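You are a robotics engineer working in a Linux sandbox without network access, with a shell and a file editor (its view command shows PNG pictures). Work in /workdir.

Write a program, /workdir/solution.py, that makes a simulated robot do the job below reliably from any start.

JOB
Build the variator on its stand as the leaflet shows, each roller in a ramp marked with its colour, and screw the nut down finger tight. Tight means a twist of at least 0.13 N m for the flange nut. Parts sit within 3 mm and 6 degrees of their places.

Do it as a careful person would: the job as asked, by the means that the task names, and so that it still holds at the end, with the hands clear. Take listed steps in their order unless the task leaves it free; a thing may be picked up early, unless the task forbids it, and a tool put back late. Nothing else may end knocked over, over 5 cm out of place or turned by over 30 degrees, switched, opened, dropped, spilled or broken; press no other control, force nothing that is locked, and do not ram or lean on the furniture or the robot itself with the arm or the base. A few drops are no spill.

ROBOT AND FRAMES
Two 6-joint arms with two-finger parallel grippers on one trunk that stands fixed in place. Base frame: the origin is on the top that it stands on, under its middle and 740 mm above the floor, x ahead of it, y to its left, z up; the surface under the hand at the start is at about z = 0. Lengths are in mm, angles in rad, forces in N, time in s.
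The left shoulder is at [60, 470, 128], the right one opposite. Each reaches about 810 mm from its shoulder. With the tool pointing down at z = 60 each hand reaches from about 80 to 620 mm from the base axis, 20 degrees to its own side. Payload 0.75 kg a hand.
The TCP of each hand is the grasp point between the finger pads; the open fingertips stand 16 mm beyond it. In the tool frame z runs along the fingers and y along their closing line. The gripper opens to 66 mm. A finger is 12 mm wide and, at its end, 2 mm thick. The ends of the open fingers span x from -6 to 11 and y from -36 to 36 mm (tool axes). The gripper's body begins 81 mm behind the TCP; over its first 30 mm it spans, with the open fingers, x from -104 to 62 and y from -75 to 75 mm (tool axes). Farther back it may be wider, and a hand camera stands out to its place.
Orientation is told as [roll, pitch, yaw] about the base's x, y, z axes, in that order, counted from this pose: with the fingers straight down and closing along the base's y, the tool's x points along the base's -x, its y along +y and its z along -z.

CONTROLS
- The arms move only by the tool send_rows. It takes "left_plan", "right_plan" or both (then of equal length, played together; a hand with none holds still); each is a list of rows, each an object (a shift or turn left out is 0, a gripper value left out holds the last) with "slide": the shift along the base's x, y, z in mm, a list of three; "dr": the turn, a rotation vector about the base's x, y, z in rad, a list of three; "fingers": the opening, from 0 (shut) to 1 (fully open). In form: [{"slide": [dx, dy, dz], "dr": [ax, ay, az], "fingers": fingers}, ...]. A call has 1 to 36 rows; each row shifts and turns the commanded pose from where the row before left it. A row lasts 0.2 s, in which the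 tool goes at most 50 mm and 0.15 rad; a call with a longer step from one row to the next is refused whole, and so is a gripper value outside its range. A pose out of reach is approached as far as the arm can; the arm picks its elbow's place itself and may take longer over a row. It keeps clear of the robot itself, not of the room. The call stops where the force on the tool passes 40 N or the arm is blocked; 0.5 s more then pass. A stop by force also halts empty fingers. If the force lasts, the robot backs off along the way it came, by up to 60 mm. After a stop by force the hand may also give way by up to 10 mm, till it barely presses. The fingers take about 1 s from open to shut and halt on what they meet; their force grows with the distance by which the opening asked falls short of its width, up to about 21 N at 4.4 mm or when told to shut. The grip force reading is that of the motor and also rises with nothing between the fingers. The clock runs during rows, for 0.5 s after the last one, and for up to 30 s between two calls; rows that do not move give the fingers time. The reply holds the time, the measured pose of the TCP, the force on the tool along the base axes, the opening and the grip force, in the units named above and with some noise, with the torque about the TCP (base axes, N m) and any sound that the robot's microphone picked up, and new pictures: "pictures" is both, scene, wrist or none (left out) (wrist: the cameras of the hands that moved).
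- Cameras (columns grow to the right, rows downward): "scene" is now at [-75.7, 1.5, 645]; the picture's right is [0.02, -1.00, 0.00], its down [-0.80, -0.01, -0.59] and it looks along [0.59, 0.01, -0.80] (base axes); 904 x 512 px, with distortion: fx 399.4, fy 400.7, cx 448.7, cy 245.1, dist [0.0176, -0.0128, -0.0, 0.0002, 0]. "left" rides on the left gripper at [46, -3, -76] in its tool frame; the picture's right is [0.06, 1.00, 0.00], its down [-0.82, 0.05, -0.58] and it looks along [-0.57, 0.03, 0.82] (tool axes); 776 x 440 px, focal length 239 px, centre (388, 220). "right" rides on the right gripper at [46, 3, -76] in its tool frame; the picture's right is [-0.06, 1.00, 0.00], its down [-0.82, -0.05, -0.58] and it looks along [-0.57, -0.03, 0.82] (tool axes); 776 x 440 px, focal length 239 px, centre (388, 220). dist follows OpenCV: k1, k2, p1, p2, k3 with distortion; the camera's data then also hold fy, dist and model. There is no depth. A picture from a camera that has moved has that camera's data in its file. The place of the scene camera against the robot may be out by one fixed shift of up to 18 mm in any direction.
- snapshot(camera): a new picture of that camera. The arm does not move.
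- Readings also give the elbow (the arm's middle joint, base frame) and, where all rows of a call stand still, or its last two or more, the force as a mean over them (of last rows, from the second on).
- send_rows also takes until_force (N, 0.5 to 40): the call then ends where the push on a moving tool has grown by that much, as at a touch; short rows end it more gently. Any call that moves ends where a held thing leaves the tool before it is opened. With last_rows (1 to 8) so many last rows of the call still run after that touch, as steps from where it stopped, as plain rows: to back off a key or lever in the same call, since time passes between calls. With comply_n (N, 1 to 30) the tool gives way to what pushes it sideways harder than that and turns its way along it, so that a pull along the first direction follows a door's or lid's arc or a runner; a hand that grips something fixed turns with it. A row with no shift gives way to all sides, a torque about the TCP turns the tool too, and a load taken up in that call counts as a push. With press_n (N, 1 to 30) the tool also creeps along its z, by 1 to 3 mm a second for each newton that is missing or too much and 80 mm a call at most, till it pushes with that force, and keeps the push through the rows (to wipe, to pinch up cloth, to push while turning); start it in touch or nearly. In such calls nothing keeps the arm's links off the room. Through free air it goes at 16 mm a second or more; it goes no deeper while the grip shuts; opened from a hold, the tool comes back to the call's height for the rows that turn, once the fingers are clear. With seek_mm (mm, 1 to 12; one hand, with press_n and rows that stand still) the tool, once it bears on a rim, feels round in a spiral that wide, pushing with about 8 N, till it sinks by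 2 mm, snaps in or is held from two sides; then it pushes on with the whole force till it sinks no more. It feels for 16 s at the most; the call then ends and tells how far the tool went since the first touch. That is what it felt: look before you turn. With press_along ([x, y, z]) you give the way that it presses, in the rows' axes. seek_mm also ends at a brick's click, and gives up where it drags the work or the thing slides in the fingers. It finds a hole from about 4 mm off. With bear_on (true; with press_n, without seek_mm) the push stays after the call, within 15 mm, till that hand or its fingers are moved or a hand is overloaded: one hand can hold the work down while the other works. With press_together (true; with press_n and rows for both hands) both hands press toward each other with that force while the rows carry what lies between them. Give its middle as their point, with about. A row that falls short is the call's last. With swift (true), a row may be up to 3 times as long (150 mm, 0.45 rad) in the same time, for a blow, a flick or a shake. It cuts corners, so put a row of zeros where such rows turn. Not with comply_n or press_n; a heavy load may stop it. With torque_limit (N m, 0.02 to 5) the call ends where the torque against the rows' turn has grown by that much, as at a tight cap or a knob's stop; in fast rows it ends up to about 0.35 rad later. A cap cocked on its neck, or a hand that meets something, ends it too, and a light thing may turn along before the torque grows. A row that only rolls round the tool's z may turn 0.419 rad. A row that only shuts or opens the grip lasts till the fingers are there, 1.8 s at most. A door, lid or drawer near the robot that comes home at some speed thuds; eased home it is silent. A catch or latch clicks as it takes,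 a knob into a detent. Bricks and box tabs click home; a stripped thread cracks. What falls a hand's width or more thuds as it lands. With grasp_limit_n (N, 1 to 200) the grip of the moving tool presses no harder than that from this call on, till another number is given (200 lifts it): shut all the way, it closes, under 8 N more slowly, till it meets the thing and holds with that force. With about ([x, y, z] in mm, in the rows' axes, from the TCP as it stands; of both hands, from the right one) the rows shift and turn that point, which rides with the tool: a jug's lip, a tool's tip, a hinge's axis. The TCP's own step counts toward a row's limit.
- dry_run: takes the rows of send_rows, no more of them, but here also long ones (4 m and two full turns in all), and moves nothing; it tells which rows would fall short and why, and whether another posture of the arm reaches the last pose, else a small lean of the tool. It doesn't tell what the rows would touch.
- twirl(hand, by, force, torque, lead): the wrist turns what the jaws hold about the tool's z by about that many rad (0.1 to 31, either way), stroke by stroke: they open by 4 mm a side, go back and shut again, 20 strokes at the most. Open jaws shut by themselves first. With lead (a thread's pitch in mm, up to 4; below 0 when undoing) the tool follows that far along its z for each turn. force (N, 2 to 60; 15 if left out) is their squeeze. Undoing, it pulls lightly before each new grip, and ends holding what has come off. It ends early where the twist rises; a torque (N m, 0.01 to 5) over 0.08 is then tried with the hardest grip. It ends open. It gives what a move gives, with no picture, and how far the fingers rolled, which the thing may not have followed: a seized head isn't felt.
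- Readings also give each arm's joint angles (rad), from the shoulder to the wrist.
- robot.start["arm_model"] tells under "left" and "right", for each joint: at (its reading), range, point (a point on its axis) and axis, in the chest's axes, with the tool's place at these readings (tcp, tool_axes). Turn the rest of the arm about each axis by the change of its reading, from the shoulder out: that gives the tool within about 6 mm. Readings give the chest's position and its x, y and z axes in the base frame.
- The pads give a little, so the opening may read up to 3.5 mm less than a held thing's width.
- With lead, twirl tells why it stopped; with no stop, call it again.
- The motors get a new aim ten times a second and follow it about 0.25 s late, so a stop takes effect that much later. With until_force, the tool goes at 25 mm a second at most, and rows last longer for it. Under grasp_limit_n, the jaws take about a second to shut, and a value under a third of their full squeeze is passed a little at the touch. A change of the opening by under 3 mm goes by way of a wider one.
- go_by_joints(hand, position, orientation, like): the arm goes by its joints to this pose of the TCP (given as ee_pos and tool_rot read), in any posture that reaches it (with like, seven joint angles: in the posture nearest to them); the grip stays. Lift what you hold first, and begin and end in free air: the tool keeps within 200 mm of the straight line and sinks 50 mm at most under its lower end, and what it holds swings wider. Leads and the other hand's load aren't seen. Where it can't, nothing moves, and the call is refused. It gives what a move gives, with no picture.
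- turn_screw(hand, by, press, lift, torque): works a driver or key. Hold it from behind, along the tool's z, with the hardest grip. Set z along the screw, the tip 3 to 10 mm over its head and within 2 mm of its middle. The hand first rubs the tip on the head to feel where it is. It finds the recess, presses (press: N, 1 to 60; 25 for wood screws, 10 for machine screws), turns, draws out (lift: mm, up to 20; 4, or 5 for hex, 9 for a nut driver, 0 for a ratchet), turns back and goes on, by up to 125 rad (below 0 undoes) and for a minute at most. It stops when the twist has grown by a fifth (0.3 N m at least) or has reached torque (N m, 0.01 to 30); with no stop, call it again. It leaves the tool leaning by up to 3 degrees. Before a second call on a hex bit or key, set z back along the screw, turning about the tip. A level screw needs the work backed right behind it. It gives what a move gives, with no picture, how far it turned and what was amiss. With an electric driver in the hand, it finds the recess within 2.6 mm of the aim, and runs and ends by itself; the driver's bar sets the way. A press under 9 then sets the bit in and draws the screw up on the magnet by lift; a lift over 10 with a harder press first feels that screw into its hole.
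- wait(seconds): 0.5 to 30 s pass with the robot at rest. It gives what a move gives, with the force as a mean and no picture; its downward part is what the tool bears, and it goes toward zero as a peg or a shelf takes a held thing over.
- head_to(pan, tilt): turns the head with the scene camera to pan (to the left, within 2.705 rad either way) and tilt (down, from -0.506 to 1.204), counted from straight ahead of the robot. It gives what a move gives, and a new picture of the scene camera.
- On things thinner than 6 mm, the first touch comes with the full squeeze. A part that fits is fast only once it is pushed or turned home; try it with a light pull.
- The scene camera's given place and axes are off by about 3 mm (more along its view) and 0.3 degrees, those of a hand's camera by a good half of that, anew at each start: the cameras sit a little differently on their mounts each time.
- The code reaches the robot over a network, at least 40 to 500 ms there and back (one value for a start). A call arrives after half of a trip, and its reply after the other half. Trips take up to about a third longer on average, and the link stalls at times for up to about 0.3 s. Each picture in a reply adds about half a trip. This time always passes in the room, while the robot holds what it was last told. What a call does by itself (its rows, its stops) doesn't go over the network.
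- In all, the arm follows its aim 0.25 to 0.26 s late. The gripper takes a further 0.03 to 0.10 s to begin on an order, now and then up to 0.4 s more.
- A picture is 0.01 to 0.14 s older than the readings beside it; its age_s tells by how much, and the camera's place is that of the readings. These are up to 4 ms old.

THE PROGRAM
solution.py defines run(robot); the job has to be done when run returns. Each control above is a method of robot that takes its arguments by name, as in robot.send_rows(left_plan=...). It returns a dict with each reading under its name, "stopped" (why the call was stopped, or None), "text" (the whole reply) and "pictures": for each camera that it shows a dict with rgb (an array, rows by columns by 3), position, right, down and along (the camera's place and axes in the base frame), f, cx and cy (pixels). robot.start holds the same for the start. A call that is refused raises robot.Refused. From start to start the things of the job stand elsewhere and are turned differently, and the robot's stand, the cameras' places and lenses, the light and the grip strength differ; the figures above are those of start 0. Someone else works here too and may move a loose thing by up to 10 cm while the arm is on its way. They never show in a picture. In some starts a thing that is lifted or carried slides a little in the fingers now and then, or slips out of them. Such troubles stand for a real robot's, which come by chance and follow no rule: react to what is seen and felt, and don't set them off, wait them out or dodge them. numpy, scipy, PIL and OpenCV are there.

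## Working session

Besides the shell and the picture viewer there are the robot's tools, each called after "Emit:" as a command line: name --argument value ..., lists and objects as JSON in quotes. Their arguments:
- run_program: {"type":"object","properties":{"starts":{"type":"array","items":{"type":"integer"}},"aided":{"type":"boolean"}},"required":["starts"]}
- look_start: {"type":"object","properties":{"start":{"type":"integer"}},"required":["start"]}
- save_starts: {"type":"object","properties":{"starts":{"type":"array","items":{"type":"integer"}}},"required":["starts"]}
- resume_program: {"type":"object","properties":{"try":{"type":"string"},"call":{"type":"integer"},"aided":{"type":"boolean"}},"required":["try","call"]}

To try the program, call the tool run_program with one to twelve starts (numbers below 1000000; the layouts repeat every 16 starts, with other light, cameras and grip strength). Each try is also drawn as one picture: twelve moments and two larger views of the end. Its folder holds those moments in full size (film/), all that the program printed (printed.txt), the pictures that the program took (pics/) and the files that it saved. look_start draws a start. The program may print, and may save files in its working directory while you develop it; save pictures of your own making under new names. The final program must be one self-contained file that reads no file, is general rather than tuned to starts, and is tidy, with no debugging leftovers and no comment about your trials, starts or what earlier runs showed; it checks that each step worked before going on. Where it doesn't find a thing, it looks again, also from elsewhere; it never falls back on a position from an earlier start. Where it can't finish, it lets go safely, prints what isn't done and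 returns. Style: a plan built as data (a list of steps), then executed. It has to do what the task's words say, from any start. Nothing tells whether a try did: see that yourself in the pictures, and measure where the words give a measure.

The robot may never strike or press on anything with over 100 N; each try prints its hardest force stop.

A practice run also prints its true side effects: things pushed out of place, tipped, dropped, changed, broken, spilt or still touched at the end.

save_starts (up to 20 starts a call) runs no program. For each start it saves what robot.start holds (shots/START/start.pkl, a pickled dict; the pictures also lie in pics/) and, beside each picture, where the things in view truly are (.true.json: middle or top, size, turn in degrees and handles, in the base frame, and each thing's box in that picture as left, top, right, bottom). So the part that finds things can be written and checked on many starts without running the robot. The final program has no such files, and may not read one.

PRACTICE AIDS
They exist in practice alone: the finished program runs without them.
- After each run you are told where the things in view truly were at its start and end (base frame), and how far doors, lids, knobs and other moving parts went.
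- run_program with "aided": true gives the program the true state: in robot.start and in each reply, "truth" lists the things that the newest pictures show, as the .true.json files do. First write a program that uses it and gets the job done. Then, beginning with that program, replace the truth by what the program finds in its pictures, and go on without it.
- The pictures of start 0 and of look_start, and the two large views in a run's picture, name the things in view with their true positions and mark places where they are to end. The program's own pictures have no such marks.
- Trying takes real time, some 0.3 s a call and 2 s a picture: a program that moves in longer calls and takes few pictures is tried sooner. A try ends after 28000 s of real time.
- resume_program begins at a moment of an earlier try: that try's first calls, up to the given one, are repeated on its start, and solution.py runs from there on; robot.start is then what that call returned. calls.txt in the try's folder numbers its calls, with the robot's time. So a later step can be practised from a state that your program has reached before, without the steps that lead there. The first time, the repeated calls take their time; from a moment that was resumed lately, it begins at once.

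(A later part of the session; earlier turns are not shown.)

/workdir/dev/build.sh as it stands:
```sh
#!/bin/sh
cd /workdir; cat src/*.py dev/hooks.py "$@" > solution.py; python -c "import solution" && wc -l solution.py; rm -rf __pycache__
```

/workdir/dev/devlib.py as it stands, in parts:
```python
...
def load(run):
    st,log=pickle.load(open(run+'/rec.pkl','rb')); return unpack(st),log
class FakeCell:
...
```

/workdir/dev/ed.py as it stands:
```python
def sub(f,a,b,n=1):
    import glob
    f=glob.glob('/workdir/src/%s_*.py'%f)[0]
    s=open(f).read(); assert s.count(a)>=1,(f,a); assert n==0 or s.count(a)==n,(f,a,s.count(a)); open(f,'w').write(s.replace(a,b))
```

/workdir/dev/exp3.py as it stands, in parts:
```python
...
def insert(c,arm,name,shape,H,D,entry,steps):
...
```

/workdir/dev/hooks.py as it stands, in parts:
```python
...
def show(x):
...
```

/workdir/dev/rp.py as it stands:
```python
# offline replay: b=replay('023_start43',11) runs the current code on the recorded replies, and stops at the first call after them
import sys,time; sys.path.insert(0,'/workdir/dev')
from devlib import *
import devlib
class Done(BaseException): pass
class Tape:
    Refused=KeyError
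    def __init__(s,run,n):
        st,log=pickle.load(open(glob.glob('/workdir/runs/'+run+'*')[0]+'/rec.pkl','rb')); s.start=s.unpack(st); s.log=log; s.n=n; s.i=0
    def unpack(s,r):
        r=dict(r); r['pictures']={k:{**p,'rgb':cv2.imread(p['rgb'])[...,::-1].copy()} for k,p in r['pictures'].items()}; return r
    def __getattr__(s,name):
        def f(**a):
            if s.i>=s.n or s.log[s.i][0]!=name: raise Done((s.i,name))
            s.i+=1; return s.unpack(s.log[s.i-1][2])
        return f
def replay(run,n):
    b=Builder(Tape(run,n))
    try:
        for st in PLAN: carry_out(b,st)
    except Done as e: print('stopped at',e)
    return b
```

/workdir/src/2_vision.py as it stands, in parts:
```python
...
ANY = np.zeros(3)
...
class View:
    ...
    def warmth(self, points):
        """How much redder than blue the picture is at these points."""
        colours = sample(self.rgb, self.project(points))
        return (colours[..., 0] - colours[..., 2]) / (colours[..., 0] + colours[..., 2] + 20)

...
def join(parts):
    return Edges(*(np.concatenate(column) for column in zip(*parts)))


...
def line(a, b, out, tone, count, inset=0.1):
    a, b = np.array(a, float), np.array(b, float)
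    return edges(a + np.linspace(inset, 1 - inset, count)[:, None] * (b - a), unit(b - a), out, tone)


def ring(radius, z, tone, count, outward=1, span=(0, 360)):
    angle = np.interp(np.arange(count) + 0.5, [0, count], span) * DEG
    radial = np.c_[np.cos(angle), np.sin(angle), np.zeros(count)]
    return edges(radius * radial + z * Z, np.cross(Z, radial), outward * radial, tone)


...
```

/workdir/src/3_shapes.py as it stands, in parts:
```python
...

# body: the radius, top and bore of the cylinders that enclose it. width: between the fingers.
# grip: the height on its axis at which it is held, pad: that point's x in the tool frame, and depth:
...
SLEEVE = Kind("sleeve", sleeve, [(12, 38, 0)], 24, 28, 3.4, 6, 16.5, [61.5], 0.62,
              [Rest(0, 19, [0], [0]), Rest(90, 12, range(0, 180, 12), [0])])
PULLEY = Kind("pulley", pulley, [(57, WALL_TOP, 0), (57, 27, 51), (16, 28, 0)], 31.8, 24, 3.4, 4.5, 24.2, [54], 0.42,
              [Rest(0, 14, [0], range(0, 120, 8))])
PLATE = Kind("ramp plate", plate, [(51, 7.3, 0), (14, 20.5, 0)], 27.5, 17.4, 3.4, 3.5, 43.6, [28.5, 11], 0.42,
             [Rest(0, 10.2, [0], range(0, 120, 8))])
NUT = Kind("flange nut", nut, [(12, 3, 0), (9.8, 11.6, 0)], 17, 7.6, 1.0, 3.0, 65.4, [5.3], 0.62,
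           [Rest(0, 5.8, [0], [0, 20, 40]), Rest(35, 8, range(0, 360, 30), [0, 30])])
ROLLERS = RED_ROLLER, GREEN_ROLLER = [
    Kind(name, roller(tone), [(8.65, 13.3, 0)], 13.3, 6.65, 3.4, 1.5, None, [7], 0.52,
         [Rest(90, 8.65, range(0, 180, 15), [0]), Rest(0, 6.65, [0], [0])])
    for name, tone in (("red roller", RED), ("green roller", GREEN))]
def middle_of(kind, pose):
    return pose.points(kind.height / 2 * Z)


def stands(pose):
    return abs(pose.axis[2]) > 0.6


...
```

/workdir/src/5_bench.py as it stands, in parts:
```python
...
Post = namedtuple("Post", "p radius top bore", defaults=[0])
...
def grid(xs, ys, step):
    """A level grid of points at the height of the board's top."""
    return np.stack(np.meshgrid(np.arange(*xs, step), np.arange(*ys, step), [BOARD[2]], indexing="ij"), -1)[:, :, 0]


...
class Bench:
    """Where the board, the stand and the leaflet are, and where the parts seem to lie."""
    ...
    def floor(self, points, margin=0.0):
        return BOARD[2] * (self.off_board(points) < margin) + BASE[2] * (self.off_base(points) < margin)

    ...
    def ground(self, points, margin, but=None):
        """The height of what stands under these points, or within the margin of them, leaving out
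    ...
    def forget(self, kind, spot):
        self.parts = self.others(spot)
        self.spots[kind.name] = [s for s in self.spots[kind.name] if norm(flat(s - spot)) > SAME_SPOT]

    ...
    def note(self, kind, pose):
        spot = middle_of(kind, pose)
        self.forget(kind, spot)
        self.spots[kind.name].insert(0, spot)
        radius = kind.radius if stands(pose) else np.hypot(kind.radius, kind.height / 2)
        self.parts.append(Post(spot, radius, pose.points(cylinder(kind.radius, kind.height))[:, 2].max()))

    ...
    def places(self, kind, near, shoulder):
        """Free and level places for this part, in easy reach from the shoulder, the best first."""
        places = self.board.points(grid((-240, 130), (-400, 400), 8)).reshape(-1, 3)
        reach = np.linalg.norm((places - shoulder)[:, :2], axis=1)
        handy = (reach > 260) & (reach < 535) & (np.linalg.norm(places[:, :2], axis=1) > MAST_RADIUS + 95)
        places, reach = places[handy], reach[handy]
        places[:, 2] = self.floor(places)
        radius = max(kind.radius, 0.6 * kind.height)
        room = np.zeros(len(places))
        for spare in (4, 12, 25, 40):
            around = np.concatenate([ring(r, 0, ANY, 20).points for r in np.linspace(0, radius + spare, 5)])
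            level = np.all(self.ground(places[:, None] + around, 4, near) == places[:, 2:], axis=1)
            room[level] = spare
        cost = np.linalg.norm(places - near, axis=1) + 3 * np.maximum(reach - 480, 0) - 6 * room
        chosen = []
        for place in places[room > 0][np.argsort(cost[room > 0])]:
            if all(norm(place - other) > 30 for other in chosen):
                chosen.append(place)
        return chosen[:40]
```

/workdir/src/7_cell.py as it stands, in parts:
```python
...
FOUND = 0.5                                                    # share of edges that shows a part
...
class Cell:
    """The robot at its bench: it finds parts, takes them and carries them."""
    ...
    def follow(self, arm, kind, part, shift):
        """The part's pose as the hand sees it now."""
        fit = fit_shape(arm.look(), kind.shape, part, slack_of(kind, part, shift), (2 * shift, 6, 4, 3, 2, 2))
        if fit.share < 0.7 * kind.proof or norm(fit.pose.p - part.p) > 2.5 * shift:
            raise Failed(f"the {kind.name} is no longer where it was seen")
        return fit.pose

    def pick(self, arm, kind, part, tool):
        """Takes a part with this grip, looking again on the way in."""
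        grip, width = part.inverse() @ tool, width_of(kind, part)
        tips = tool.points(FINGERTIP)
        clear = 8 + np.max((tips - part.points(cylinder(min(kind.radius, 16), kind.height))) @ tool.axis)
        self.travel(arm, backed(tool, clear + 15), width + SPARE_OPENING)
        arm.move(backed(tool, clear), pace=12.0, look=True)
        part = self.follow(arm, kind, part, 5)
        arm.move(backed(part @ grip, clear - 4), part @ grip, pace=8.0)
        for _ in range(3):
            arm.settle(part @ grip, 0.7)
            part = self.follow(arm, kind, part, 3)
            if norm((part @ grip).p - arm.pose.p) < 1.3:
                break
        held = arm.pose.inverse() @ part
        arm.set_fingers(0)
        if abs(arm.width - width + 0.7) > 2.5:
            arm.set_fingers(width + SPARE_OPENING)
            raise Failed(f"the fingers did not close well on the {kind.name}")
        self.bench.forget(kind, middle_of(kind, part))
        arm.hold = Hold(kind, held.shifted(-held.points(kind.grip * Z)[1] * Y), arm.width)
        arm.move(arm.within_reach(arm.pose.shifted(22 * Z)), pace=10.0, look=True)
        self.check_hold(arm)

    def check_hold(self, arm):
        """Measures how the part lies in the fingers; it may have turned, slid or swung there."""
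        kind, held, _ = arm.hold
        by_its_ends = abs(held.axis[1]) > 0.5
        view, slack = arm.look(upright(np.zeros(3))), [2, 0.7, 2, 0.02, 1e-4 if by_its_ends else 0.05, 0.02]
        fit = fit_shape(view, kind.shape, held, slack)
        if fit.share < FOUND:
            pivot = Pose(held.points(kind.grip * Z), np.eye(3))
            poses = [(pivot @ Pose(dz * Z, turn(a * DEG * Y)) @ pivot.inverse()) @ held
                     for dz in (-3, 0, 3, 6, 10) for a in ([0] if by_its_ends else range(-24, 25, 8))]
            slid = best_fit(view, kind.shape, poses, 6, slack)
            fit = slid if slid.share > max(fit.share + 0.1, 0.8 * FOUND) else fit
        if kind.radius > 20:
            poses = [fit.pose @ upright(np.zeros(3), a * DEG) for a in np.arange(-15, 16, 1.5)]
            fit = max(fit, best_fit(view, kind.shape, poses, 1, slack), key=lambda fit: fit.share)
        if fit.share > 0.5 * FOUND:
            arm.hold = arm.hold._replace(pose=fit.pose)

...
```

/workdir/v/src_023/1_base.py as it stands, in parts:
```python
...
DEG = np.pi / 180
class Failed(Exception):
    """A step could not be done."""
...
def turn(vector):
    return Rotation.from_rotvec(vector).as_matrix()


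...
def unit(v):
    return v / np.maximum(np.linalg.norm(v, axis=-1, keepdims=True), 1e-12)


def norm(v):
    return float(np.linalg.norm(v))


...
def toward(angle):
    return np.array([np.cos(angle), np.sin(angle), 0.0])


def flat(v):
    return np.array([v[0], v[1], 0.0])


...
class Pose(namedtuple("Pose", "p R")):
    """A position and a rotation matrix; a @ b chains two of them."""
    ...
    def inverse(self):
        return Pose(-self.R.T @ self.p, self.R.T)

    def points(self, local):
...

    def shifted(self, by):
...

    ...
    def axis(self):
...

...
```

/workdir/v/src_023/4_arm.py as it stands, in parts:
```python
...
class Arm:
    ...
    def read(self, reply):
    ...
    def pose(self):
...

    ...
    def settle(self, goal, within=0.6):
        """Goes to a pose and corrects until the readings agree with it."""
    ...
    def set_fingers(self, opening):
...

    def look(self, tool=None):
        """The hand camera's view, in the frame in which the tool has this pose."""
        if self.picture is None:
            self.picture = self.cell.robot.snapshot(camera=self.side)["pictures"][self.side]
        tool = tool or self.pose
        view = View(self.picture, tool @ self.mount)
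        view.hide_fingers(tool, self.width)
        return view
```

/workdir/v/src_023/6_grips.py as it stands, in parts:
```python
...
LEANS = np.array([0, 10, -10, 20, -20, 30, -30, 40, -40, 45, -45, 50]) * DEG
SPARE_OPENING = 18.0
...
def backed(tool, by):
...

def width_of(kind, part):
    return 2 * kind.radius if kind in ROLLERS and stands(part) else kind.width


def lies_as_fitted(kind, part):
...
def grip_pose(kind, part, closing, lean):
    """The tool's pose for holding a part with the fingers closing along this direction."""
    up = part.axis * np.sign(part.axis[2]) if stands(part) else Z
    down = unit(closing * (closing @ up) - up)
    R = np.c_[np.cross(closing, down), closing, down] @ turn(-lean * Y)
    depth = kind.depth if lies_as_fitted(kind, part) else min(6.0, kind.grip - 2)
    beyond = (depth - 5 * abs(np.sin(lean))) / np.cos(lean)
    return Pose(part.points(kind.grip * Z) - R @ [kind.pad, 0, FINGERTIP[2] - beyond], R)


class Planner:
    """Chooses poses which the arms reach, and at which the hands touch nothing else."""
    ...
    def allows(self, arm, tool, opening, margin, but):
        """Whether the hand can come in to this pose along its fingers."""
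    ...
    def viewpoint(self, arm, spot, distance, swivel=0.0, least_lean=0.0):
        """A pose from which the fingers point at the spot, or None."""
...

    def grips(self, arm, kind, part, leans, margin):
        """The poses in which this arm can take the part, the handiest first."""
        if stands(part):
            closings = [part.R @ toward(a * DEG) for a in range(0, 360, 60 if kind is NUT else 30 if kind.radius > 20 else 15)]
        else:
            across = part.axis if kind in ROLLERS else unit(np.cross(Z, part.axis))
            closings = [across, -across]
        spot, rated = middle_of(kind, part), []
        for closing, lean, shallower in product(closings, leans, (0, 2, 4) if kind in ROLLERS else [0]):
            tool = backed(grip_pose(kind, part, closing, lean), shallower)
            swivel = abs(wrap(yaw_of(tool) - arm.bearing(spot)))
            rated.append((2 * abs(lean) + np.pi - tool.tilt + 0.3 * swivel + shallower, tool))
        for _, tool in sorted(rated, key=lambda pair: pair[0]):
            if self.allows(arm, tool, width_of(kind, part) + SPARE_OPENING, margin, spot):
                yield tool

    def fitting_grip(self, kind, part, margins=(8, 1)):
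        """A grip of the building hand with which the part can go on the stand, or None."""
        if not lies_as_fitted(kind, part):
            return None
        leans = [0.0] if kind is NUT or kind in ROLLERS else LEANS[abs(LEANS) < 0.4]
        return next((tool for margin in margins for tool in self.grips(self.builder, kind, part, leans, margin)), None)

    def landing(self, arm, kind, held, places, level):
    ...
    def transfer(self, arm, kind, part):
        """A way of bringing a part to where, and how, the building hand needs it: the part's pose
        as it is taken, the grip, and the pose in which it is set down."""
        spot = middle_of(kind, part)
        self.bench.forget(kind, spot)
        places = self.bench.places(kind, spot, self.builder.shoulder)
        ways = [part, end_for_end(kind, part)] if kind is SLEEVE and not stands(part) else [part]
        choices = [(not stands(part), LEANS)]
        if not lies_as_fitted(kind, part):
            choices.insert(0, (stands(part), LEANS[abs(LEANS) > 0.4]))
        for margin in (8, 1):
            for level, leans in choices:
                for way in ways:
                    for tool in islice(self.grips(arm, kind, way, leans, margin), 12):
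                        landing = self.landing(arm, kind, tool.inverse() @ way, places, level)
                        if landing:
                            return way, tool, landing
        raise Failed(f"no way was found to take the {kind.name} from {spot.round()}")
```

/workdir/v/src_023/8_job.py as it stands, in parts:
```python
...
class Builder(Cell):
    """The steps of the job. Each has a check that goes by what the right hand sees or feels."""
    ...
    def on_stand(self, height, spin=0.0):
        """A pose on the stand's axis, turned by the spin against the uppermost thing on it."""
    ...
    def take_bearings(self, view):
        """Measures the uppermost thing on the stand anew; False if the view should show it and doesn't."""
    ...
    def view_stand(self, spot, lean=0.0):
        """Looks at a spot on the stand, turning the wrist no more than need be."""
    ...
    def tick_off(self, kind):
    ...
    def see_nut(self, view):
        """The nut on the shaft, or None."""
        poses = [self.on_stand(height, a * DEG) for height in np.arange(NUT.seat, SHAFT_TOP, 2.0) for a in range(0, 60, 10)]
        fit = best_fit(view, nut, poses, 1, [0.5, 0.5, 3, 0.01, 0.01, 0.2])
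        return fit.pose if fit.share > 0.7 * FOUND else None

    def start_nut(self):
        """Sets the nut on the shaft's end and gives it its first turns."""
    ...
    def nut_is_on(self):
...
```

```bash
cd /workdir; python - <<'EOF'
import sys; sys.path.insert(0,'dev')
from ed import sub
sub(3,'[(8.65, 13.3, 0)], 13.3, 6.65','[(8.65, 13.3, 0)], 17.3, 6.65')
sub(3,'17, 7.6, 1.0, 3.0, 65.4','17, 7.6, 1.0, 2.4, 65.4')
sub(3,'width: between the fingers.','width: between the fingers, across its axis.')
sub(6,'''def width_of(kind, part):
    return 2 * kind.radius if kind in ROLLERS and stands(part) else kind.width
''','''def by_its_ends(held):
    """Whether a part with this pose in the tool frame has its axis along the fingers' closing line."""
    return abs(held.axis[1]) > 0.5


def width_of(kind, held):
    return kind.height if by_its_ends(held) else kind.width
''')
sub(6,'''    depth = kind.depth if lies_as_fitted(kind, part) else min(6.0, kind.grip - 2)
''','''    as_fitted = abs(closing @ part.axis) > 0.5 if kind in ROLLERS else lies_as_fitted(kind, part)
    depth = kind.depth if as_fitted else min(6.0, kind.grip - 2)
''')
sub(6,'''    def grips(self, arm, kind, part, leans, margin):
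        """The poses in which this arm can take the part, the handiest first."""
        if stands(part):
            closings = [part.R @ toward(a * DEG) for a in range(0, 360, 60 if kind is NUT else 30 if kind.radius > 20 else 15)]
        else:
            across = part.axis if kind in ROLLERS else unit(np.cross(Z, part.axis))
            closings = [across, -across]
''','''    def grips(self, arm, kind, part, leans, margin, endwise=False):
        """The poses in which this arm can take the part, by its ends or else across, the handiest first."""
        if stands(part):
            step = 60 if kind is NUT else 30 if kind.radius > 20 else 15
            closings = [part.R @ toward(a * DEG) for a in range(0, 360, step)]
        else:
            closing = part.axis if endwise else unit(np.cross(Z, part.axis))
            closings = [closing, -closing]
''')
sub(6,'''            if self.allows(arm, tool, width_of(kind, part) + SPARE_OPENING, margin, spot):''',
'''            if self.allows(arm, tool, width_of(kind, tool.inverse() @ part) + SPARE_OPENING, margin, spot):''')
sub(6,'''        leans = [0.0] if kind is NUT or kind in ROLLERS else LEANS[abs(LEANS) < 0.4]
        return next((tool for margin in margins for tool in self.grips(self.builder, kind, part, leans, margin)), None)
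''','''        leans = [0.0] if kind is NUT else LEANS[abs(LEANS) < 0.4]
        return next((tool for margin in margins
                     for tool in self.grips(self.builder, kind, part, leans, margin, kind in ROLLERS)), None)
''')
sub(6,'''        for margin in (8, 1):
            for level, leans in choices:
                for way in ways:
                    for tool in islice(self.grips(arm, kind, way, leans, margin), 12):
                        landing = self.landing(arm, kind, tool.inverse() @ way, places, level)
                        if landing:
                            return way, tool, landing
''','''        manners = [True, False] if kind in ROLLERS and not stands(part) else [False]
        for margin, (level, leans) in product((8, 1), choices):
            for lean, way, endwise in product(leans, ways, manners):
                for tool in islice(self.grips(arm, kind, way, [lean], margin, endwise), 2):
                    landing = self.landing(arm, kind, tool.inverse() @ way, places, level)
                    if landing:
                        return way, tool, landing
''')
sub(5,"grid((-240, 130), (-400, 400), 8)","grid((-240, 130), (-340, 340), 8)")
sub(5,"(reach < 535)","(reach < 565)")
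sub(7,'''        grip, width = part.inverse() @ tool, width_of(kind, part)
''','''        grip, width = part.inverse() @ tool, width_of(kind, tool.inverse() @ part)
''')
sub(7,'''        held = arm.pose.inverse() @ part
        arm.set_fingers(0)
        if abs(arm.width - width + 0.7) > 2.5:
            arm.set_fingers(width + SPARE_OPENING)
            raise Failed(f"the fingers did not close well on the {kind.name}")
''','''        held = arm.pose.inverse() @ part
        if not arm.close_on(width, SPARE_OPENING):
            arm.settle(backed(arm.pose, 2), 0.7)
            part = self.follow(arm, kind, part, 3)
            held = arm.pose.inverse() @ part
            if not arm.close_on(width, SPARE_OPENING):
                raise Failed(f"the fingers did not close well on the {kind.name}")
''')
sub(7,'''        by_its_ends = abs(held.axis[1]) > 0.5
''','')
sub(7,"if by_its_ends else","if by_its_ends(held) else",0)
sub(4,'''    def look(self, tool=None):''','''    def close_on(self, width, spare):
        """Shuts the fingers and tells whether they met a thing of this width; if not they open again."""
        self.set_fingers(0)
        if abs(self.width - width + 0.7) < 2.5:
            return True
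        self.set_fingers(width + spare)
        return False

    def look(self, tool=None):''')
sub(8,'''            arm.set_fingers(0)
            if abs(arm.width - NUT.width + 0.7) < 2:
                return pose.p[2] - self.on_stand(NUT.seat).p[2]
            arm.set_fingers(30)
''','''            if arm.close_on(NUT.width, 13):
                return pose.p[2] - self.on_stand(NUT.seat).p[2]
''')
sub(8,'''        """The nut on the shaft, or None."""''','''        """The nut on the shaft, where its steel covers the brass of the plate's hub, or None."""''')
sub(8,'''        return fit.pose if fit.share > 0.7 * FOUND else None
''','''        flange, around = (np.median(view.warmth(fit.pose.points(ring(radius, z, ANY, 24).points)))
                          for radius, z in ((10, 3), (24, -12)))
        return fit.pose if fit.share > 0.8 * FOUND and flange < around - 0.15 else None
''')
EOF
cat > dev/pl2.py <<'EOF'
# offline planner test: all layouts, parts displaced at random
import sys,time; sys.path.insert(0,'/workdir/dev')
from devlib import *
np.set_printoptions(precision=0)
NAME={'steel sleeve':SLEEVE,'variator pulley':PULLEY,'ramp plate':PLATE,'flange nut':NUT,'red roller':RED_ROLLER,'green roller':GREEN_ROLLER}
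rng=np.random.default_rng(int(sys.argv[1])); N=int(sys.argv[2]); stats={}
class R: pass
for s in range(16):
    st=pickle.load(open(f'/workdir/shots/{s}/start.pkl','rb')); r=R(); r.start=st; c=Builder(r)
    T=json.load(open(glob.glob(f'/workdir/shots/{s}/pics/*scene.true.json')[0]))
    if s==0 and len(sys.argv)>3: print(T)
    break
EOF
python dev/pl2.py 0 1 v | cut -c1-1500; ls shots/0 shots/0/pics; cat dev/pl.py | head -40
```

```text
{'time_s': 0.0, 'things': [{'name': 'steel sleeve', 'centre': [178.0, 3.0, 12.0], 'size': [24.0, 24.0, 38.0], 'yaw': 92.0, 'tilt': 90, 'foot_top_z': [-2.0, 26.0], 'box': [439, 331, 453, 359]}, {'name': 'variator pulley', 'centre': [315.0, 184.0, 24.0], 'size': [114.0, 114.0, 28.0], 'yaw': 57.0, 'tilt': 0, 'foot_top_z': [10.0, 38.0], 'box': [315, 241, 380, 298]}, {'name': 'red roller', 'centre': [301.0, -195.0, 19.0], 'size': [18.0, 18.0, 14.0], 'yaw': 0.0, 'tilt': 90, 'foot_top_z': [9.0, 29.0], 'box': [553, 276, 563, 286]}, {'name': 'green roller', 'centre': [246.0, -195.0, 19.0], 'size': [18.0, 18.0, 14.0], 'yaw': 0.0, 'tilt': 90, 'foot_top_z': [9.0, 29.0], 'box': [557, 303, 568, 313]}, {'name': 'red roller', 'centre': [246.0, -257.0, 19.0], 'size': [18.0, 18.0, 14.0], 'yaw': 0.0, 'tilt': 90, 'foot_top_z': [9.0, 29.0], 'box': [592, 303, 604, 314]}, {'name': 'green roller', 'centre': [301.0, -257.0, 19.0], 'size': [18.0, 18.0, 14.0], 'yaw': 0.0, 'tilt': 90, 'foot_top_z': [9.0, 29.0], 'box': [586, 276, 598, 286]}, {'name': 'red roller', 'centre': [301.0, -319.0, 19.0], 'size': [18.0, 18.0, 14.0], 'yaw': 0.0, 'tilt': 90, 'foot_top_z': [9.0, 29.0], 'box': [621, 277, 633, 287]}, {'name': 'green roller', 'centre': [246.0, -319.0, 19.0], 'size': [18.0, 18.0, 14.0], 'yaw': 0.0, 'tilt': 90, 'foot_top_z': [9.0, 29.0], 'box': [629, 304, 642, 315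]}, {'name': 'ramp plate', 'centre': [437.0, -162.0, 21.0], 'size': [101.0, 101.0, 23.0], 'yaw': -18.0, 'tilt': 0, 'foot_top_z': [10.0, 33.0], 
shots/0:
pics
start.pkl

shots/0/pics:
000_left.json
000_left.png
000_left.true.json
000_right.json
000_right.png
000_right.true.json
000_scene.json
000_scene.png
000_scene.true.json
# offline test of survey + planner from true poses
import sys; sys.path.insert(0,'dev')
from sv import *
exec(open('dev/hooks.py').read().split('def show')[1].split('def traced')[0].join(['def show','']))
np.set_printoptions(precision=0)
for s in [int(a) for a in sys.argv[1:]]:
    T=truth_of(s); st=pickle.load(open(f'shots/{s}/start.pkl','rb')); c=Cell(FakeCell(st)); b=Bench(st['pictures']['scene'])
    off=flat(b.stand.p-T['variator stand']['centre']); P={}
    for a in c.arms: a.errors[6:9]=off
    b.spots={k.name:[] for k in c.loose}
    for K in(SLEEVE,PULLEY,PLATE,NUT):
        t=T[NAME[K.name]]; R=turn(t['yaw']*DEG*Z)
        if t['tilt']>60: R=turn(np.pi/2*Y)
        elif t['tilt']>20: R=turn(t['tilt']*DEG*Y)@R
        P[K.name]=Pose(t['centre']+off-R[:,2]*K.height/2,R); b.note(K,P[K.name])
    for x in(246,301):
        for y in(-195,-257,-319):
            p=np.array([x,y-50*(s%16==15),19.])+off; b.parts.append(Post(p,11,28)); b.fixtures.append(Post(p,36,13.5))
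    pl=Planner(b,c.right)
    for K in(SLEEVE,PULLEY,PLATE,NUT):
        part=P[K.name]; o=f'{s} {K.name[-6:]}'; t0=time.time()
        for _ in range(4):
            spot=middle_of(K,part); l,r=(norm(flat(spot-a.shoulder)) for a in c.arms); arm=c.right if r<max(l,590) else c.left
            if pl.viewpoint(arm,spot,80) is None: o+=' NOVIEW'
            g=pl.fitting_grip(K,part) if arm is c.right else None
            if g: o+=' direct'+show(g); b.forget(K,spot); break
            try: way,g,part=pl.transfer(arm,K,part)
            except Failed as e: o+=' FAIL'; break
            o+=f' {arm.side[0]}:'+show(g)+'->'+show(part@way.inverse()@g); b.note(K,part)
        if '->' in o or 'FAIL' in o or 'NOV' in o or '<t0' not in o: print(o,'%.1fs'%(time.time()-t0))
        b.fixtures.append(Post(b.stand.p,K.radius,10+K.seat+K.height))
```

```bash
cd /workdir; cat > dev/pl2.py <<'EOF'
# offline planner test: all layouts, parts displaced at random:  pl2.py seed N [layouts]
import sys,time; sys.path.insert(0,'/workdir/dev')
from devlib import *
exec(open('/workdir/dev/hooks.py').read().split('def show')[1].split('def traced')[0].join(['def show','']))
np.set_printoptions(precision=0)
NAME={'steel sleeve':SLEEVE,'variator pulley':PULLEY,'ramp plate':PLATE,'flange nut':NUT,'red roller':RED_ROLLER,'green roller':GREEN_ROLLER}
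rng=np.random.default_rng(int(sys.argv[1])); N=int(sys.argv[2]); stats={}
for s in [int(a) for a in sys.argv[3:]] or range(16):
    st=pickle.load(open(f'/workdir/shots/{s}/start.pkl','rb')); c=Cell(FakeCell(st)); b=Bench(st['pictures']['scene'])
    T=json.load(open(f'/workdir/shots/{s}/pics/000_scene.true.json'))['things']
    for cam in('left','right'): T+=[t for t in json.load(open(f'/workdir/shots/{s}/pics/000_{cam}.true.json'))['things'] if not any(u['name']==t['name'] and u['centre']==t['centre'] for u in T)]
    off=flat(b.stand.p-next(t for t in T if t['name']=='variator stand')['centre']); P=[]
    for a in c.arms: a.errors[6:9]=off
    b.spots={k.name:[] for k in c.loose}
    for t in T:
        K=NAME.get(t['name'])
        if not K: continue
        R=turn(t['yaw']*DEG*Z)
        if t['tilt']>60: R=R@turn(np.pi/2*X)
        elif t['tilt']>20: R=turn(t['tilt']*DEG*Y)@R
        P.append((K,Pose(t['centre']+off-R[:,2]*K.height/2,R))); b.note(*P[-1])
        if K in ROLLERS: b.rails.append(Post(t['centre']+off,36,13.5))
    P.sort(key=lambda p:[SLEEVE,PULLEY,RED_ROLLER,GREEN_ROLLER,PLATE,NUT].index(p[0]))
    pl=Planner(b,c.right)
    for K,part0 in P:
        b.forget(K,middle_of(K,part0))
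        for trial in range(1+(N if K not in ROLLERS else (N+2)//3)):
            part=part0
            for _ in range(200*(trial>0)):
                q=part0.shifted(rng.uniform(20,100)*toward(rng.uniform(0,7))); m=middle_of(K,q)
                r=K.radius if stands(q) else np.hypot(K.radius,K.height/2); fl=b.floor(m)
                rails,b.rails=b.rails,[]
                ok=np.all(b.ground(m+np.r_[ring(r+3,0,ANY,24).points,ring(r/2,0,ANY,12).points],0)<=min(fl,10)) and np.all(b.floor(m+ring(r*.8,0,ANY,12).points)==fl); b.rails=rails
                if ok: part=q.shifted((fl-b.floor(middle_of(K,part0)))*Z); break
            b.note(K,part); o=f'{s} {K.name} {middle_of(K,part)-off}'; t0=time.time(); res='LOOP'
            for n in range(4):
                spot=middle_of(K,part); l,r=(norm(flat(spot-a.shoulder)) for a in c.arms); arm=c.right if r<max(l,590) else c.left
                if not any(pl.viewpoint(arm,spot,80,w) for w in(0,.7,-.7,1.4,-1.4)): res='NOVIEW'; break
                g=pl.fitting_grip(K,part) if arm is c.right else None
                if g: o+=' direct'+show(g); res=n; break
                try: way,g,part=pl.transfer(arm,K,part)
                except Failed as e: res='FAIL'; break
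                o+=f' {arm.side[0]}:'+show(g)+'->'+show(part@way.inverse()@g); b.note(K,part)
            b.forget(K,middle_of(K,part)); dt=time.time()-t0
            stats.setdefault(K.name,[]).append(res)
            if isinstance(res,str) or res>1 or dt>12 or (K in ROLLERS and res): print(res,o,'%.1fs'%dt,flush=True)
        if K.seat and K is not NUT: b.built+=[(r,K.seat+t,bo) for r,t,bo in K.body]
import collections
for k,v in stats.items(): print(k,dict(collections.Counter(v)))
EOF
(timeout 550 python dev/pl2.py 0 6 0 1 2 3 4 5 6 7 > /tmp/a.txt 2>&1 &  timeout 550 python dev/pl2.py 0 6 8 9 10 11 12 13 14 15 > /tmp/b.txt 2>&1; wait); cut -c1-220 /tmp/a.txt /tmp/b.txt | head -80
```

```text
2 0 sleeve [178.   3.  12.] r:[195.  11.  22.]<t0 y2>->[138.  11.  22.]<t0 y-250> r:[148. -18.  21.]<t30 y-70>->[145. -73.  37.]<t60 y-251> direct[143. -61.  38.]<t0 y79> 0.7s
2 0 sleeve [156.  70.  12.] r:[173.  78.  22.]<t0 y2>->[138.  11.  22.]<t0 y-250> r:[148. -18.  21.]<t30 y-70>->[145. -73.  37.]<t60 y-251> direct[143. -61.  38.]<t0 y79> 0.7s
2 0 sleeve [135.  11.  12.] r:[152.  19.  22.]<t0 y2>->[138.  11.  22.]<t0 y-250> r:[148. -18.  21.]<t30 y-70>->[145. -73.  37.]<t60 y-251> direct[143. -61.  38.]<t0 y79> 0.9s
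2 0 sleeve [165. -69.  12.] r:[182. -62.  22.]<t0 y2>->[138. -53.  22.]<t0 y-251> r:[148. -82.  21.]<t30 y-71>->[145. -73.  37.]<t60 y-251> direct[143. -61.  39.]<t0 y79> 0.9s
1 0 green roller [ 300. -151.   19.] r:[ 304. -140.   33.]<t0 y90>->[ 400. -247.   32.]<t0 y33> direct[ 396. -246.   34.]<t0 y-237> 0.3s
1 2 red roller [ 301. -229.   19.] r:[ 311. -228.   33.]<t0 y90>->[ 407. -200.   32.]<t0 y38> direct[ 402. -200.   34.]<t0 y-232> 0.4s
1 3 red roller [ 277. -143.   19.] r:[ 267. -138.   31.]<t0 y90>->[ 378. -155.   30.]<t0 y45> direct[ 373. -154.   34.]<t0 y-225> 0.4s
1 3 red roller [ 307. -233.   19.] r:[ 297. -227.   33.]<t0 y90>->[ 378. -227.   32.]<t0 y37> direct[ 373. -226.   34.]<t0 y-233> 0.4s
Traceback (most recent call last):
  File "/workdir/dev/pl2.py", line 12, in <module>
    off=flat(b.stand.p-next(t for t in T if t['name']=='variator stand')['centre']); P=[]
                       ~~~~^^^^^^^^^^^^^^^^^^^^^^^^^^^^^^^^^^^^^^^^^^^^^
StopIteration
Traceback (most recent call last):
  File "/workdir/dev/pl2.py", line 12, in <module>
    off=flat(b.stand.p-next(t for t in T if t['name']=='variator stand')['centre']); P=[]
                       ~~~~^^^^^^^^^^^^^^^^^^^^^^^^^^^^^^^^^^^^^^^^^^^^^
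StopIteration
```

```bash
cd /workdir; python - <<'EOF'
s=open('dev/pl2.py').read()
a=s.index("    st=pickle.load"); b=s.index("    for a in c.arms: a.errors")
s=s[:a]+'''    st=pickle.load(open(f'/workdir/shots/0/start.pkl','rb')); c=Cell(FakeCell(st)); b=Bench(st['pictures']['scene'])
    off=flat(b.stand.p-[295,-60,0]); P=[]; T=[]
    if s==15: b.stand=b.stand.shifted(-50*Y)
    for f in sum((glob.glob(f'/workdir/shots/{k}/pics/*.true.json') for k in (s,s+16,s+32,s+48)),[]):
        T+=[t for t in json.load(open(f))['things'] if not any(u['name']==t['name'] and norm(np.array(u['centre'])-t['centre'])<(20 if 'roller' in t['name'] else 999) for u in T)]
'''+s[b:]
s=s.replace("or (K in ROLLERS and res)","")
open('dev/pl2.py','w').write(s)
EOF
(timeout 550 python dev/pl2.py 0 12 0 1 2 3 4 5 6 7 > /tmp/a.txt 2>&1 &  timeout 550 python dev/pl2.py 0 12 8 9 10 11 12 13 14 15 > /tmp/b.txt 2>&1; wait); cut -c1-200 /tmp/a.txt /tmp/b.txt | grep -v "^2 [07] sleeve" | head -70
```

```text
sleeve {2: 9, 1: 55, 0: 40}
pulley {1: 91, 0: 13}
red roller {0: 117, 1: 3}
green roller {0: 119, 1: 1}
ramp plate {0: 103, 1: 1}
flange nut {0: 75, 1: 29}
sleeve {0: 20, 1: 84}
pulley {1: 66, 0: 38}
red roller {0: 113, 1: 7}
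green roller {0: 116, 1: 4}
ramp plate {0: 98, 1: 6}
flange nut {0: 72, 1: 32}
```

```bash
cd /workdir; python - <<'EOF'
import sys; sys.path.insert(0,'dev')
from ed import sub
sub(8,'''        pose = self.see_nut(self.view_stand(self.on_stand(NUT.seat).p))
        if pose:
            self.tick_off(NUT)
        return pose is not None
''','''        view = self.view_stand(self.on_stand(NUT.seat).p)
        self.take_bearings(view)
        if self.see_nut(view) is None:
            return False
        self.tick_off(NUT)
        return True
''')
sub(8,'''        if pose is None:
            raise Failed("the nut is not seen on the shaft")
''','''        if pose is None:
            self.loose, self.astray = [NUT], True
            raise Failed("the nut is not seen on the shaft")
''')
sub(8,'''        arm, idle, self.twist, snugged = self.right, [0.05], 0.0, 0
''','''        arm, idle, self.twist, snugged = self.right, [0.05], 0.0, 0
        if NUT in self.loose and not self.nut_is_on():
            self.start_nut()
            self.nut_is_on()
''')
EOF
sh dev/build.sh; cp -r src v/src_024
```

```text
1916 solution.py
```

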